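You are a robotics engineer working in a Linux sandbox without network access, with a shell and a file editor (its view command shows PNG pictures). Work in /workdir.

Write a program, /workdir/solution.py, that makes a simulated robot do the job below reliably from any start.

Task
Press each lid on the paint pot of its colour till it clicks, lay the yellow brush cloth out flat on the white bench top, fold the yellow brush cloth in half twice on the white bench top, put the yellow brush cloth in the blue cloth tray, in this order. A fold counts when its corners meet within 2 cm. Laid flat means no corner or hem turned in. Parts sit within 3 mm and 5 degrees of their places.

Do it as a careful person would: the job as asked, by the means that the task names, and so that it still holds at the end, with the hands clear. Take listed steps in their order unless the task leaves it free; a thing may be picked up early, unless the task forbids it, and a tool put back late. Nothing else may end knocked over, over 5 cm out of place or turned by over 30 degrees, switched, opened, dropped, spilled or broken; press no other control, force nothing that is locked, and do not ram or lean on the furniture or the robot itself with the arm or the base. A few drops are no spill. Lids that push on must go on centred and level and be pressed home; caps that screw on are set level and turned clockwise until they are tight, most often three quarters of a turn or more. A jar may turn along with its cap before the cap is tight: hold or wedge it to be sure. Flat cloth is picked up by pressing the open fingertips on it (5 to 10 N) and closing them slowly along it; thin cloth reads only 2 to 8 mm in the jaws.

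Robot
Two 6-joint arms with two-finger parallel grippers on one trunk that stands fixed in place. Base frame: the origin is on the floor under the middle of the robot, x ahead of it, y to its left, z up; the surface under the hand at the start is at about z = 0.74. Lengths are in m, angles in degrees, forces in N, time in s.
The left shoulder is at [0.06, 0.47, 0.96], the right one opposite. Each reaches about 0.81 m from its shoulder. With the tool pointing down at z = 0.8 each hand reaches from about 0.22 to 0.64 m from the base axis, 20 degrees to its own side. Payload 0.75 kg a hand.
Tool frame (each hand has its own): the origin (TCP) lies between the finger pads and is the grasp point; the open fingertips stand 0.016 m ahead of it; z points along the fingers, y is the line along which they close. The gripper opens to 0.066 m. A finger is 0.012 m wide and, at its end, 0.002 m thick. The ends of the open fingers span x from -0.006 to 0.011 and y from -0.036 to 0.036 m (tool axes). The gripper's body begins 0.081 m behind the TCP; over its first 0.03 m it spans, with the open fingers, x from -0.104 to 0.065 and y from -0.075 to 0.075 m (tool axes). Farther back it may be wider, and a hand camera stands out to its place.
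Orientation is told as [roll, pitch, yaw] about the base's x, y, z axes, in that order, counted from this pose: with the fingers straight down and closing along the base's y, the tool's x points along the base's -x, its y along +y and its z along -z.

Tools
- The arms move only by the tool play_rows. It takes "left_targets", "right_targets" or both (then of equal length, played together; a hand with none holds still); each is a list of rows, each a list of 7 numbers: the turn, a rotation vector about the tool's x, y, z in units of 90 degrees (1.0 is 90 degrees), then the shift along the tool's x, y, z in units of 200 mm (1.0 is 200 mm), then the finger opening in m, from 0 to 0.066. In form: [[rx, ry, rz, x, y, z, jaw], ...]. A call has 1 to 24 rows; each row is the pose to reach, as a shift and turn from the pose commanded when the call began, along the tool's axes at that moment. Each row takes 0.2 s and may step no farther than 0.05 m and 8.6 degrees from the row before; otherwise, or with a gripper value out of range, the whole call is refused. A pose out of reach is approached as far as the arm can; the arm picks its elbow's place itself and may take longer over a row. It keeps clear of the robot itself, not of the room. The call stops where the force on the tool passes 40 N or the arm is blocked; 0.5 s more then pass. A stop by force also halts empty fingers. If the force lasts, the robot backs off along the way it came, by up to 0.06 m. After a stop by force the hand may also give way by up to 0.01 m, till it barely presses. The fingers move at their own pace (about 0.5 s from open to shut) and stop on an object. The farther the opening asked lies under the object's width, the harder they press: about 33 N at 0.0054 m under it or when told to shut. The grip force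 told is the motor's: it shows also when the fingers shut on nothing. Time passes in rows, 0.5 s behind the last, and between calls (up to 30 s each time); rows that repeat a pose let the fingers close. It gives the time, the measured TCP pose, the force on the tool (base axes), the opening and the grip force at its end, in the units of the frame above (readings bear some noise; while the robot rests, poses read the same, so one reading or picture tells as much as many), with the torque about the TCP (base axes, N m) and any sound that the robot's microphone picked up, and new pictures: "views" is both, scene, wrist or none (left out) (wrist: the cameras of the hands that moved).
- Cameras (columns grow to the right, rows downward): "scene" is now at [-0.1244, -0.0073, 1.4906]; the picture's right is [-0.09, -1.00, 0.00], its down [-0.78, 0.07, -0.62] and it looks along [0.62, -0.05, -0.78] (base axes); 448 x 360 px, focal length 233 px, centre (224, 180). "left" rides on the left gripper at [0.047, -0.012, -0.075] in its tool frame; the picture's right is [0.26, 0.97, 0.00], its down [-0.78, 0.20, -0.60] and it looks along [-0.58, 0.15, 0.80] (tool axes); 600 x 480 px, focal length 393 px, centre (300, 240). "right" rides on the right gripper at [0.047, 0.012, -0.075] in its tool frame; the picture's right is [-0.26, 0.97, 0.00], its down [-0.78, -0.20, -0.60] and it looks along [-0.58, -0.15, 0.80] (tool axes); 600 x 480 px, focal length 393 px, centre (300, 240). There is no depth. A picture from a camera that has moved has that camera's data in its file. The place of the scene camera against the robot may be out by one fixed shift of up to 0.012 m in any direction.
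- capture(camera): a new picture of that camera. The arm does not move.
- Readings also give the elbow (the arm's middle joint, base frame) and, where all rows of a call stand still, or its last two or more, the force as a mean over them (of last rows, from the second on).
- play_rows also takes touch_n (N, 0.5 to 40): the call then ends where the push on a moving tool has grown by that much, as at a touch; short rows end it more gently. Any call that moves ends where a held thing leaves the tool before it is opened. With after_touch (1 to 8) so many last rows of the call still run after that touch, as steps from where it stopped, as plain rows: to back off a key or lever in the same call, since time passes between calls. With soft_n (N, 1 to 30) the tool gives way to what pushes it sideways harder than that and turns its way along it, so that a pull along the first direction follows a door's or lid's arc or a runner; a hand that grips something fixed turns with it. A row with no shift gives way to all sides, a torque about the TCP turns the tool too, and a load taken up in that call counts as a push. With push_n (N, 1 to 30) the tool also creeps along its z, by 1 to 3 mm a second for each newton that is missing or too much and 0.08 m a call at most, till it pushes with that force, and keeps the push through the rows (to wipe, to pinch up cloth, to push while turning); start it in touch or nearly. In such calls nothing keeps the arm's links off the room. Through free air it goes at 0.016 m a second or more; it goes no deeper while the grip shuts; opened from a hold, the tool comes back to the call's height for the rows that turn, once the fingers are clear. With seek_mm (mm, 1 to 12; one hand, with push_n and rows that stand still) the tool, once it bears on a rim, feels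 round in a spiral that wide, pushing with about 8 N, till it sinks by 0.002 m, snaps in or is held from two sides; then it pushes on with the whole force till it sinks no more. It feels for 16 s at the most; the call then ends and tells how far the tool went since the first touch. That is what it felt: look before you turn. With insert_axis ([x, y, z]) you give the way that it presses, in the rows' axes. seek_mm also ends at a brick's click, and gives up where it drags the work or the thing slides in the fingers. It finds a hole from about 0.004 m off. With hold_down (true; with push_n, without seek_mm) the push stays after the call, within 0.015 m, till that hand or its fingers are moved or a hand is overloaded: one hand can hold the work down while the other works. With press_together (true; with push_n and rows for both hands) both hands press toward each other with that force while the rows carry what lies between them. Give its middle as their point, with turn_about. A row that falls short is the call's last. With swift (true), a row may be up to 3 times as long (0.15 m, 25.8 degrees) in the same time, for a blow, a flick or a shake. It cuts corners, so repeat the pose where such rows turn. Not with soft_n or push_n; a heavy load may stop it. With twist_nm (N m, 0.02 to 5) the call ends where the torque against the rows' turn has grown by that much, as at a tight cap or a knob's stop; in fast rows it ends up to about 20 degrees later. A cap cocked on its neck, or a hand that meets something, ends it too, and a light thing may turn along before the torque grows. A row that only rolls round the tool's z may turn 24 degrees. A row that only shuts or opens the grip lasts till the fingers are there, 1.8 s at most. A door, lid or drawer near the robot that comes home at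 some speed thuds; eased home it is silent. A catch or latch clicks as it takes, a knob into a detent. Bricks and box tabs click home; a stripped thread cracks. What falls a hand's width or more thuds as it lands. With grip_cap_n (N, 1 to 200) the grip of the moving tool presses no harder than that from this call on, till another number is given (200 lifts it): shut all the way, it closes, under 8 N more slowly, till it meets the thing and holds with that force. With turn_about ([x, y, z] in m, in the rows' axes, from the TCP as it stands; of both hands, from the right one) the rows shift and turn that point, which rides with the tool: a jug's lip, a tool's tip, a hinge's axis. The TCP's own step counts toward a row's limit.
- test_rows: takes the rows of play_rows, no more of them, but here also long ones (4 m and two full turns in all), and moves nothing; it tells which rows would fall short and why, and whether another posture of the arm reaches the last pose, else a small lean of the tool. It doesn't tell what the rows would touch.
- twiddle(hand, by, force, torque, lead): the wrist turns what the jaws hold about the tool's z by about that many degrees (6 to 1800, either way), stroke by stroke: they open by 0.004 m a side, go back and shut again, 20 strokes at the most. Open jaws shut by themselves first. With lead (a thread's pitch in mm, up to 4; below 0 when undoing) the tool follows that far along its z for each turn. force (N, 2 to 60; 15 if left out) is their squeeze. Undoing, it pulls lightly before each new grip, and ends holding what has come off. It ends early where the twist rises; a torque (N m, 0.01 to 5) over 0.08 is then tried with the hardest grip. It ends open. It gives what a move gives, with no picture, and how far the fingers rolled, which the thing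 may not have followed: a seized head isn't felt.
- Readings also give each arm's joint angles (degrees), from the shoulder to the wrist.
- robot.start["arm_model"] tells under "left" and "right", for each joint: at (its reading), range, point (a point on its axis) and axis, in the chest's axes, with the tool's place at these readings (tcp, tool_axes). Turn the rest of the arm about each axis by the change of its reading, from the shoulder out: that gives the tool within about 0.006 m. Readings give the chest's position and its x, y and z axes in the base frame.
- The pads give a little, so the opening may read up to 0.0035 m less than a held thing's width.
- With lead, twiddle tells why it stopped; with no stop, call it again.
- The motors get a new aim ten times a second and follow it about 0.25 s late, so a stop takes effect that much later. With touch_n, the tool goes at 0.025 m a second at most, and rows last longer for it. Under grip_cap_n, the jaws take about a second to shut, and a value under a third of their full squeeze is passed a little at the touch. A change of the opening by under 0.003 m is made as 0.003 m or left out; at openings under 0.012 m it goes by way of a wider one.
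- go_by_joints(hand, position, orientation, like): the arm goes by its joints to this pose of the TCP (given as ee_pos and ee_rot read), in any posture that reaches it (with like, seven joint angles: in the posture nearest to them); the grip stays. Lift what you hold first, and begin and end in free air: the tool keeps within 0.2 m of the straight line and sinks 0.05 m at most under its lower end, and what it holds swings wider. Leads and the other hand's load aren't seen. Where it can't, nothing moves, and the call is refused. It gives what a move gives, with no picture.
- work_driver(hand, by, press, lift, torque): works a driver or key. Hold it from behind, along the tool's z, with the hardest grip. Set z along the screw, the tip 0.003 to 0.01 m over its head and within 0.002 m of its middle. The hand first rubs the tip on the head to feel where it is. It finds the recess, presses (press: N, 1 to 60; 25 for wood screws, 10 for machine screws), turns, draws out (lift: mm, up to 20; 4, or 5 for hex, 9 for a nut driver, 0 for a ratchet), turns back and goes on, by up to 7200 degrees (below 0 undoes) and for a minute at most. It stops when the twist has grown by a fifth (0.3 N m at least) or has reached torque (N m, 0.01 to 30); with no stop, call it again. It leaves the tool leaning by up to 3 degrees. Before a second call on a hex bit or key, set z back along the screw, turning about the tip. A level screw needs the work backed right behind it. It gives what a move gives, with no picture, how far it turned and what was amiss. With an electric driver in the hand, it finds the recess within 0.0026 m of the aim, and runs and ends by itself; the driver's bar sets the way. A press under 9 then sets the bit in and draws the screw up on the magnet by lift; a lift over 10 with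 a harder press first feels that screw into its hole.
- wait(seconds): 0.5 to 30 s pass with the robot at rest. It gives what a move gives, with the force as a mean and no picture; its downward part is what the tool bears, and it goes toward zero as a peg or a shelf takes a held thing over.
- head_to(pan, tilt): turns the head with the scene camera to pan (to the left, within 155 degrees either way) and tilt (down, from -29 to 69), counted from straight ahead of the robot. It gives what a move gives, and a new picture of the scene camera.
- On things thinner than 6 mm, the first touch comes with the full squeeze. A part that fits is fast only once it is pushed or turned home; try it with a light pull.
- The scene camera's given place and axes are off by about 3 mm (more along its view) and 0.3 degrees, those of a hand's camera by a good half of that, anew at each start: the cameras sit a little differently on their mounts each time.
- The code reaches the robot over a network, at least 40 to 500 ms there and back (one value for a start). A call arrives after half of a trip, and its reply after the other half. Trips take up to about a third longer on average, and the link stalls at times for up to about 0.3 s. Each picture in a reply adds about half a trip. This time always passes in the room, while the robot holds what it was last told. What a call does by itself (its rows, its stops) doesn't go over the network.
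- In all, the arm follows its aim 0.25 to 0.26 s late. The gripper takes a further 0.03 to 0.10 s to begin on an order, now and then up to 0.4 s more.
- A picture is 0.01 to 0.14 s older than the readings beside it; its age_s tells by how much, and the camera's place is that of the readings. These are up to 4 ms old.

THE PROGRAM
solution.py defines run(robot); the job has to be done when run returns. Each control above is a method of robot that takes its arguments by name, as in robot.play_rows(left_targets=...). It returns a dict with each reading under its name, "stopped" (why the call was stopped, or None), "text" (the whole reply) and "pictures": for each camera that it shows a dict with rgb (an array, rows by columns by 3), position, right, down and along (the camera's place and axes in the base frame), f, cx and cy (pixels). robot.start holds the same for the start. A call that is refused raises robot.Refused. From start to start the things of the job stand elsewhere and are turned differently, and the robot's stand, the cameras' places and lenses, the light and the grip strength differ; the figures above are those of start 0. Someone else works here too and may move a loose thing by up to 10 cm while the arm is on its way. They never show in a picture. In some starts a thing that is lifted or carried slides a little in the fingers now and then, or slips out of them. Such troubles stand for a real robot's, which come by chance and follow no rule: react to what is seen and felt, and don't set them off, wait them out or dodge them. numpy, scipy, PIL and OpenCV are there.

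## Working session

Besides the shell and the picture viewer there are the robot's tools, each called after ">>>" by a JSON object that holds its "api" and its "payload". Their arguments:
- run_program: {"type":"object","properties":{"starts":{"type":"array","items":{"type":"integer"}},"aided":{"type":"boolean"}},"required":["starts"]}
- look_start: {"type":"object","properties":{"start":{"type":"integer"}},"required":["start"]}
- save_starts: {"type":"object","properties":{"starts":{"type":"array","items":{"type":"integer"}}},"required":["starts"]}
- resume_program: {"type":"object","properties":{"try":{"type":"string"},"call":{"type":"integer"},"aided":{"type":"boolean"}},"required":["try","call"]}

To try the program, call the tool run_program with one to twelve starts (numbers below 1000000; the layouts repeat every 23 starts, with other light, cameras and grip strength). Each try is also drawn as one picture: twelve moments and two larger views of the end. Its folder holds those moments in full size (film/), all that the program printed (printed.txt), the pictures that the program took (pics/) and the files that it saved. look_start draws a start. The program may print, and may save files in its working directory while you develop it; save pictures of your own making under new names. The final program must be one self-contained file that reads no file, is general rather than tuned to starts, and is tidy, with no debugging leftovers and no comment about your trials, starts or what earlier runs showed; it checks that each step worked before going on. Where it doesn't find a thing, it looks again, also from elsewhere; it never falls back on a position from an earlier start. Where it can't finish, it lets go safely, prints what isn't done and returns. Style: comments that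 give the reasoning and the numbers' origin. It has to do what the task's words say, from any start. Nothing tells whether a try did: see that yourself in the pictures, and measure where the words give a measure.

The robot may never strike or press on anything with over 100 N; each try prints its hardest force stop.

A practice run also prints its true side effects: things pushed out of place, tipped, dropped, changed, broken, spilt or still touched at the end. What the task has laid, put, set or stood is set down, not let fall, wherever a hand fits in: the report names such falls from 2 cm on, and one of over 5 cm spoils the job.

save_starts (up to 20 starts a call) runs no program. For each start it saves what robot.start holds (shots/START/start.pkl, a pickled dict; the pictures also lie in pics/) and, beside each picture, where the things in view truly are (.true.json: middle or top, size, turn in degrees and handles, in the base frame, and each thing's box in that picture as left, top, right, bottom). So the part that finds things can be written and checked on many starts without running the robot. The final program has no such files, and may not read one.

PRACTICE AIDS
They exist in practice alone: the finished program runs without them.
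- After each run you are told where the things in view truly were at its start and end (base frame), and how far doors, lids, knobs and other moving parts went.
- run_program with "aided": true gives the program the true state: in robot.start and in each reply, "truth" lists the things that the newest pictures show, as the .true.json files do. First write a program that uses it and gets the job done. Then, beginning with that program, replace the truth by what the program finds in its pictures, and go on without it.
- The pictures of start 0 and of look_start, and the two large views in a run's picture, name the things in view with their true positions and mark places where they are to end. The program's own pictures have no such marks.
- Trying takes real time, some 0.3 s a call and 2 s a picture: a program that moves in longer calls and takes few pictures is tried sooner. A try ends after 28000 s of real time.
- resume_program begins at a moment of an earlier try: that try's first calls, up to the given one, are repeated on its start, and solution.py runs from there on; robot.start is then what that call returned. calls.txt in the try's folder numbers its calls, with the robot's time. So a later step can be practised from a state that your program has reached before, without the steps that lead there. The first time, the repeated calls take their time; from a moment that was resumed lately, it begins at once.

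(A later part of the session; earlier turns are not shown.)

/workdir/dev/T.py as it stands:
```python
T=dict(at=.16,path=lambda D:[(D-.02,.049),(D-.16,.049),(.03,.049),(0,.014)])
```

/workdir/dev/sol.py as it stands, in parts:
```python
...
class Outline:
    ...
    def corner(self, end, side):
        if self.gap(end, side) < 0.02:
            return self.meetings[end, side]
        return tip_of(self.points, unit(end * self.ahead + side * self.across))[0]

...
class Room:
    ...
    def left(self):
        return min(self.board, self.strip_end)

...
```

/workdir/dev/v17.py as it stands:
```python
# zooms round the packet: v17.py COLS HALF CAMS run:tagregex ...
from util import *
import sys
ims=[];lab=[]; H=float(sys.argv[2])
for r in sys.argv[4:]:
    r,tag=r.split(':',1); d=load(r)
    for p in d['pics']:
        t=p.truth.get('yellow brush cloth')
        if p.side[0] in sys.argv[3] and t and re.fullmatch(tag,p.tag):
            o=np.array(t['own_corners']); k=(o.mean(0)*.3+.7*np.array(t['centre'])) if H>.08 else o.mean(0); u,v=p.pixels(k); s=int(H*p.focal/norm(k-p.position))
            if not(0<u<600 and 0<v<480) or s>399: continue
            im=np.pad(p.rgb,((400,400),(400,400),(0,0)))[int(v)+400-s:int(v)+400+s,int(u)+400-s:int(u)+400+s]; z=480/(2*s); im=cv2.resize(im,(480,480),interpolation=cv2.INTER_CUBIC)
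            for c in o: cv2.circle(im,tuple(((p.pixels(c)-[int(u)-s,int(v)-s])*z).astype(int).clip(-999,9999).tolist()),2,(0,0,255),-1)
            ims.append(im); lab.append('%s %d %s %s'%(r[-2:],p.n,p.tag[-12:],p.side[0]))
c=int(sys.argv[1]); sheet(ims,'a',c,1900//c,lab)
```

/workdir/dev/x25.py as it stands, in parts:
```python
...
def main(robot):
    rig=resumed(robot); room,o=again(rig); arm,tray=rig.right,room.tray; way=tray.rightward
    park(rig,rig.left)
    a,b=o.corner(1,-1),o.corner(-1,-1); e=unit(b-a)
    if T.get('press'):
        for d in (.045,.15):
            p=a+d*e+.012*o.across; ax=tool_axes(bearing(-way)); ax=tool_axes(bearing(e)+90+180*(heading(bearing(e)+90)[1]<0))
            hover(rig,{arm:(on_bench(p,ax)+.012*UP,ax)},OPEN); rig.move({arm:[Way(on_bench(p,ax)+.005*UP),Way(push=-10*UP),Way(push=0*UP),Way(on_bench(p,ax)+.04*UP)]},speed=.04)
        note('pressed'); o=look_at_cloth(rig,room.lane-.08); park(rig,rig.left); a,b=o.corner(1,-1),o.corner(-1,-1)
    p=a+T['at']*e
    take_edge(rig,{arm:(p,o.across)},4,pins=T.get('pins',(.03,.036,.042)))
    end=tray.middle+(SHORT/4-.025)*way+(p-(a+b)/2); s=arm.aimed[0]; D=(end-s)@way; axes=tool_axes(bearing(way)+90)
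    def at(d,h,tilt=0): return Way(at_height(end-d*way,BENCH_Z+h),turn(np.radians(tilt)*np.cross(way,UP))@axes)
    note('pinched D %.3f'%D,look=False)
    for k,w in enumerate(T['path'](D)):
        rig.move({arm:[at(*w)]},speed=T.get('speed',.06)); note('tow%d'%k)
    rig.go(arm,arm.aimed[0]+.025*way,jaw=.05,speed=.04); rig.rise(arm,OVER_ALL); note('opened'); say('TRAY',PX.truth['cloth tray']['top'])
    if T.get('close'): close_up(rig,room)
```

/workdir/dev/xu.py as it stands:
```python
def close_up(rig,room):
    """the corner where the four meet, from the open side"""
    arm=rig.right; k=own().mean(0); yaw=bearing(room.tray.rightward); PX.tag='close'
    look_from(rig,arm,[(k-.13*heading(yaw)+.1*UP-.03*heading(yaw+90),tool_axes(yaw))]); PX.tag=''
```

View /workdir/dev/a.png

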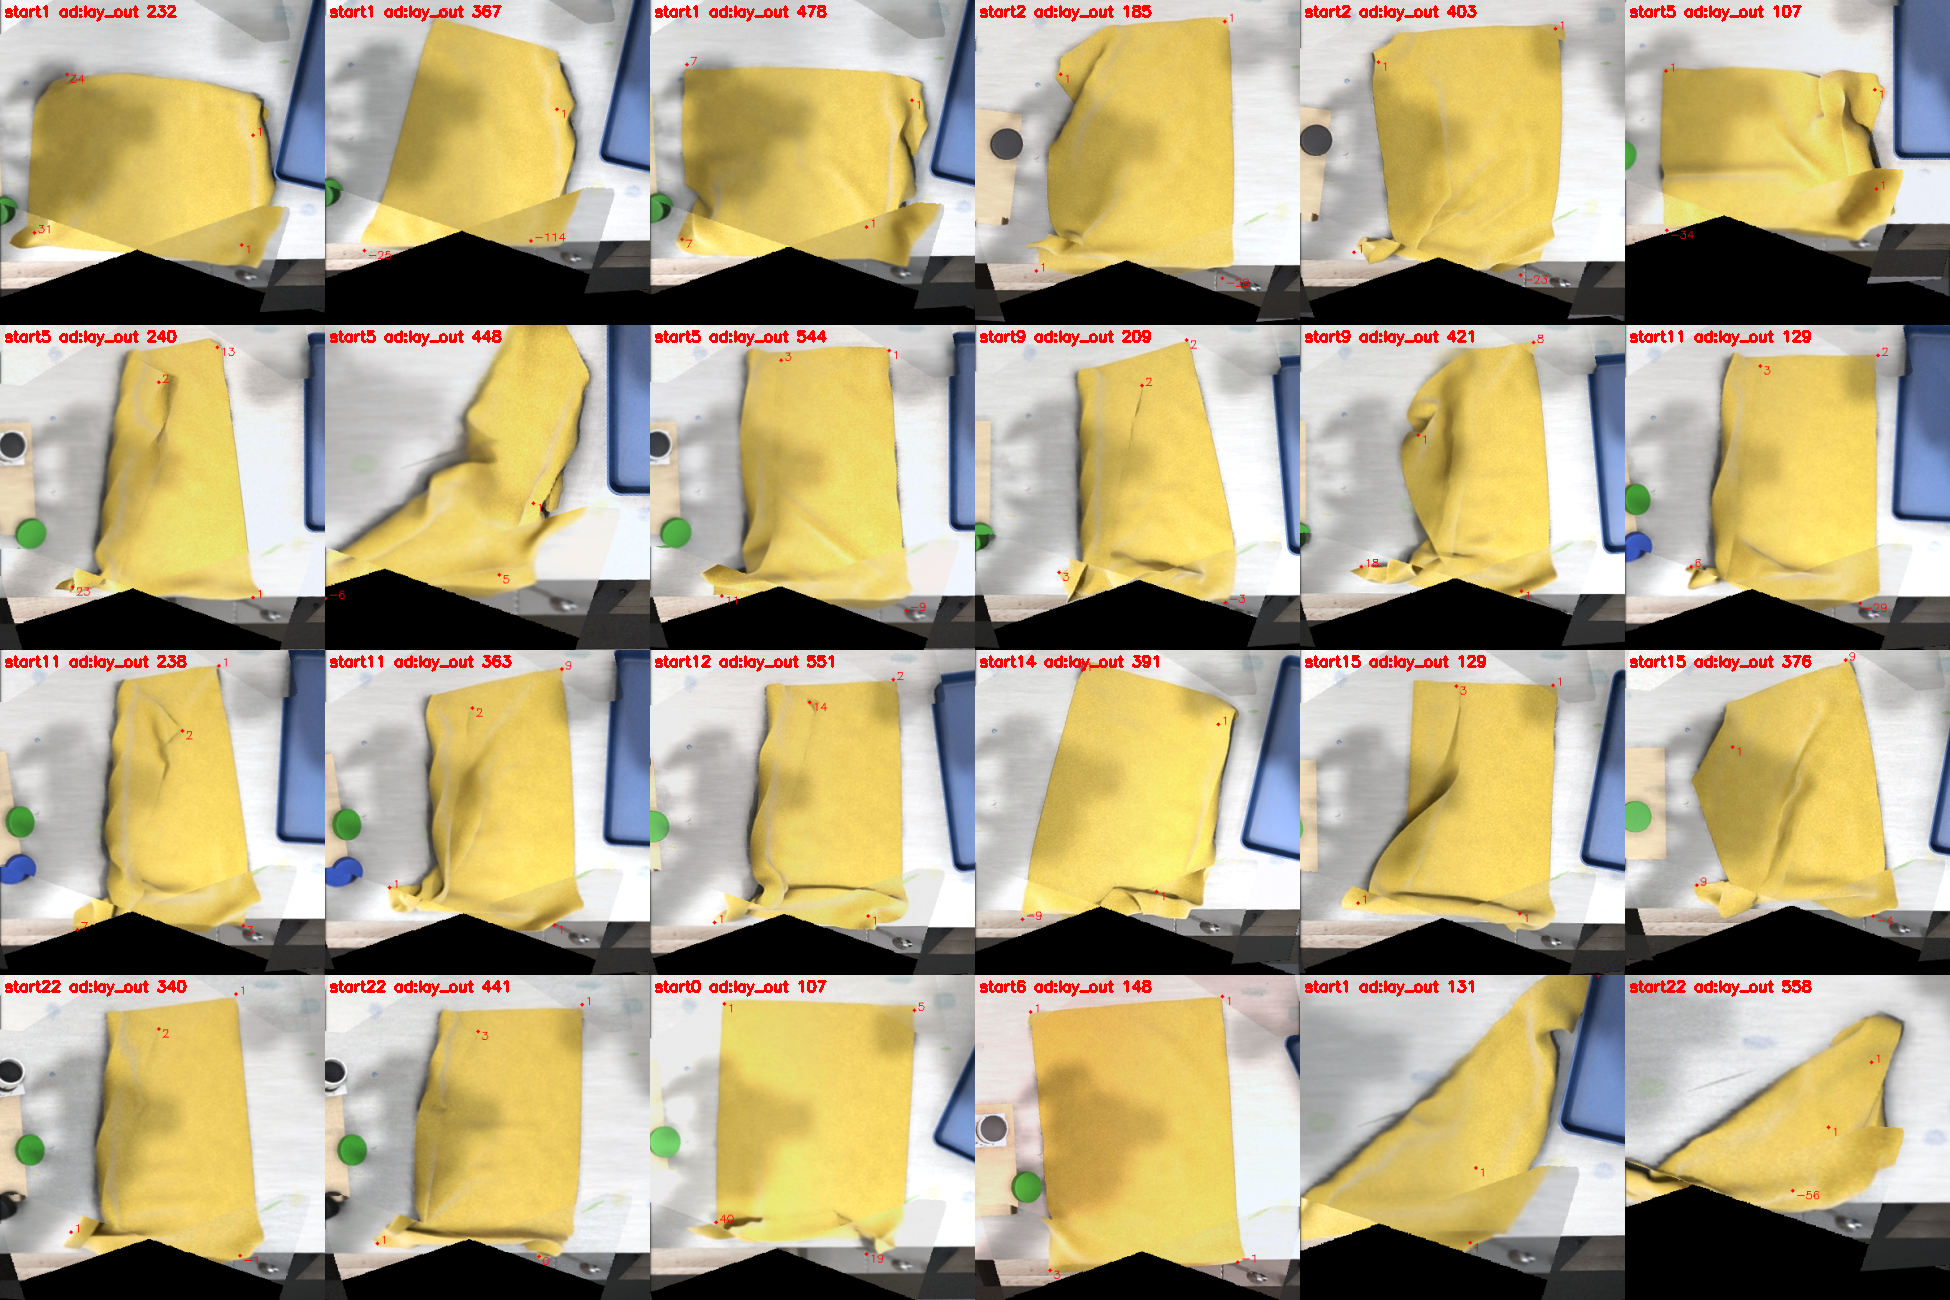

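```bash
cd /workdir
sed -i "s/end=tray.middle+(SHORT\/4-.025)\*way/end=tray.middle+(SHORT\/4-.025+T.get('more',0))*way/; s/arm.aimed\[0\]+.025\*way,jaw=.05/arm.aimed[0]+T.get('j',.05)\/2*way,jaw=T.get('j',.05)/" dev/x25.py && echo "T=dict(at=.135,more=.02,j=.034,path=lambda D:[(D-.02,.049),(.03,.049),(0,.014)])" > dev/T.py && ./build.sh dev/trace.py dev/cache.py dev/xe.py dev/xf.py dev/xu.py dev/x25.py dev/T.py
```

```text
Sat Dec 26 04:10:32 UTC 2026
```

>>> {"api": "resume_program", "payload": {"try": "030_start0", "call": 209, "aided": true}}

```text
start 0: the program ran to its end; ended at 451 s after 27 calls; force stops 0; side effects: none; picture: runs/040_start0/film.png
truly, at the start (base frame, m): paint pot strip middle [0.441, 0.382, 0.765], turned -73.0 degrees; blue pot lid middle [0.354, 0.2, 0.754], turned 95.0 degrees; green pot lid middle [0.365, 0.109, 0.754], turned -119.0 degrees; red pot lid middle [0.316, 0.373, 0.751], turned 53.0 degrees; black pot lid middle [0.347, 0.267, 0.754], turned 95.0 degrees; yellow brush cloth middle [0.495, -0.048, 0.763], its own corners [[0.417, -0.129, 0.741], [0.49, -0.067, 0.741], [0.587, 0.026, 0.747], [0.415, -0.086, 0.757]], 22% lying open; white bench top top [0.6, -0.23, 0.74], turned -90.0 degrees; cloth tray top [0.457, -0.447, 0.744], turned -116.0 degrees; paint pot board middle [0.395, 0.238, 0.744], turned -85.0 degrees
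truly, at the end (base frame, m): paint pot strip middle [0.441, 0.382, 0.765], turned -73.0 degrees; blue pot lid middle [0.354, 0.2, 0.754], turned 95.0 degrees; green pot lid middle [0.365, 0.109, 0.754], turned -119.0 degrees; red pot lid middle [0.316, 0.373, 0.751], turned 53.0 degrees; black pot lid middle [0.347, 0.267, 0.754], turned 95.0 degrees; yellow brush cloth middle [0.418, -0.476, 0.748], its own corners [[0.533, -0.456, 0.755], [0.537, -0.44, 0.745], [0.532, -0.438, 0.747], [0.525, -0.438, 0.745]], 27% lying open; white bench top top [0.6, -0.23, 0.74], turned -90.0 degrees; cloth tray top [0.443, -0.474, 0.744], turned -115.0 degrees; blue cloth tray middle [0.443, -0.474, 0.752], turned -115.0 degrees; paint pot board middle [0.395, 0.238, 0.744], turned -85.0 degrees
```

```bash
cd /workdir && echo "T=dict(at=.16,more=.03,j=.024,pins=(.04,.036),path=lambda D:[(D-.02,.049),(.03,.049),(0,.014)])" > dev/T.py && ./build.sh dev/trace.py dev/cache.py dev/xe.py dev/xf.py dev/xu.py dev/x25.py dev/T.py
```

```text
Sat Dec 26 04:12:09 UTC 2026
```

>>> {"api": "resume_program", "payload": {"try": "030_start0", "call": 209, "aided": true}}

```text
start 0: the program ran to its end; ended at 454 s after 29 calls; force stops 0; side effects: none; picture: runs/041_start0/film.png
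truly, at the start (base frame, m): paint pot strip middle [0.441, 0.382, 0.765], turned -73.0 degrees; blue pot lid middle [0.354, 0.2, 0.754], turned 95.0 degrees; green pot lid middle [0.365, 0.109, 0.754], turned -119.0 degrees; red pot lid middle [0.316, 0.373, 0.751], turned 53.0 degrees; black pot lid middle [0.347, 0.267, 0.754], turned 95.0 degrees; yellow brush cloth middle [0.495, -0.048, 0.763], its own corners [[0.417, -0.129, 0.741], [0.49, -0.067, 0.741], [0.587, 0.026, 0.747], [0.415, -0.086, 0.757]], 22% lying open; white bench top top [0.6, -0.23, 0.74], turned -90.0 degrees; cloth tray top [0.457, -0.447, 0.744], turned -116.0 degrees; paint pot board middle [0.395, 0.238, 0.744], turned -85.0 degrees
truly, at the end (base frame, m): paint pot strip middle [0.441, 0.382, 0.765], turned -73.0 degrees; blue pot lid middle [0.354, 0.2, 0.754], turned 95.0 degrees; green pot lid middle [0.365, 0.109, 0.754], turned -119.0 degrees; red pot lid middle [0.316, 0.373, 0.751], turned 53.0 degrees; black pot lid middle [0.347, 0.267, 0.754], turned 95.0 degrees; yellow brush cloth middle [0.409, -0.471, 0.748], its own corners [[0.515, -0.428, 0.757], [0.519, -0.414, 0.747], [0.515, -0.413, 0.747], [0.51, -0.414, 0.745]], 26% lying open; white bench top top [0.6, -0.23, 0.74], turned -90.0 degrees; cloth tray top [0.443, -0.474, 0.744], turned -115.0 degrees; blue cloth tray middle [0.443, -0.474, 0.752], turned -115.0 degrees; paint pot board middle [0.395, 0.238, 0.744], turned -85.0 degrees
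```

```bash
cd /workdir; for r in 040 041; do RE="F2|SETBACK|PINCH|Error" N=170 dev/sm $r 0; done; cd dev; python3 v17.py 5 0.16 s "040_start0:pinched .*|tow.*|opened|close" "041_start0:pinched .*|tow.*|opened|close"; for s in 0 5 6 12 9 16; do grep -E "PICK None" -A7 ../runs/031_start$s/log.txt | grep -E "TAIL|PICK|SETB" | cut -d']' -f2 | cut -c1-34 | tr '\n' ';' | sed 's/TAIL //g; s/ PICK/\nPICK/g'; echo; done
```

```text
== 0
218 415s F2 begin [7 2] [14 1] [12 -5] z [ 1 3 4 15] max 14/19 at [ 645 -232] open 0.27 top 0.767
225 435s PINCH take_edge [9.5]
227 435s F2 pinched D 0.266 [7 2] [14 2] [13 -5] z [ 1 3 3 14] max 15/19 at [ 651 -236] open 0.25 top 0.776
229 438s F2 tow0 [7 1] [14 1] [ 11 -10] z [ 1 3 1 14] max 15/20 at [ 633 -254] open 0.23 top 0.809
231 443s F2 tow1 [5 3] [12 3] [ 13 -12] z [ 5 7 5 16] max 17/21 at [ 534 -425] open 0.23 top 0.808
233 446s F2 tow2 [6 3] [11 4] [ 14 -12] z [ 5 7 6 18] max 18/23 at [ 525 -438] open 0.26 top 0.774
236 450s F2 opened [6 3] [12 3] [ 15 -13] z [ 5 7 5 15] max 20/22 at [ 525 -438] open 0.27 top 0.764
== 0
218 415s F2 begin [7 2] [14 1] [12 -5] z [ 1 3 4 15] max 14/19 at [ 645 -232] open 0.27 top 0.767
227 439s PINCH take_edge [9.5]
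229 439s F2 pinched D 0.286 [7 1] [14 -1] [11 -8] z [ 1 3 2 15] max 14/20 at [ 652 -252] open 0.25 top 0.779
231 442s F2 tow0 [7 1] [12 0] [ 9 -8] z [ 1 3 2 16] max 12/19 at [ 635 -251] open 0.23 top 0.807
233 447s F2 tow1 [3 3] [7 3] [10 -9] z [ 5 7 7 19] max 13/19 at [ 519 -403] open 0.23 top 0.814
235 450s F2 tow2 [4 3] [8 4] [ 10 -10] z [ 5 7 7 19] max 14/20 at [ 510 -414] open 0.25 top 0.776
238 454s F2 opened [4 3] [8 4] [ 10 -11] z [ 5 7 7 17] max 15/19 at [ 510 -414] open 0.26 top 0.772

PICK None share 0.27 w 3.0; left 0 0.235 w 3.0 2.4; right 0 0.268 w 2.4 1.9; left 0 0.305 w 1.9 2.4; right 0 0.197 w 2.2 3.5; SETBACK no two opposite corners w;
PICK None share 0.17 w 3.8; left 0 0.149 w 3.8 2.7; right 0 0.382 w 2.7 1.6; left 0 0.447 w 1.6 1.9;
PICK None share 0.25 w 9.7; left 0 0.383 w 9.5 1.6;

PICK None share 0.63 w 2.2; left 0 0.256 w 2.2 1.9; right 0 0.349 w 1.9 2.6; left 0 0.343 w 2.6 1.9; right 0 0.371 w 1.9 1.5; SETBACK no two opposite corners w;

PICK None share 0.26 w 10.4; left 0 0.141 w 9.4 1.8; right 0 0.191 w 1.8 3.2; left 0 0.170 w 3.2 3.6; right 0 0.236 w 3.6 1.8; SETBACK no two opposite corners w;
PICK None share 0.24 w 3.8; left 0 0.216 w 3.6 0.8; right 0 0.384 w 0.6 1.6; left 0 0.459 w 1.6 1.8;
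PICK None share 0.24 w 7.2; left 0 0.109 w 6.6 5.4;

PICK None share 0.25 w 9.0; left 0 0.331 w 9.5 1.8; right 0 0.408 w 1.8 0.0; right 40 0.407 w 1.5 1.1; left 0 0.390 w 1.1 1.1; right 0 0.383 w 1.1 1.5; SETBACK no two opposite corners w;
PICK None share 0.26 w 2.0; left 0 0.262 w 2.0 0.7; right 0 0.408 w 0.7 1.1; left 0 0.408 w 1.1 2.0; right 0 0.419 w 2.0 1.1;

PICK None share 0.63 w 2.0; left 0 0.228 w 2.0 1.9; SETBACK a pose is out of reach mo;
PICK 1 share 0.24 w 2.5; right 0 0.421 w 2.4 1.5;

PICK None share 0.26 w 2.3; left 0 0.396 w 2.3 1.5; right 0 0.446 w 1.5 1.9;
PICK None share 0.25 w 6.1; left 0 0.085 w 6.1 6.1; SETBACK a pose is out of reach mo;
```

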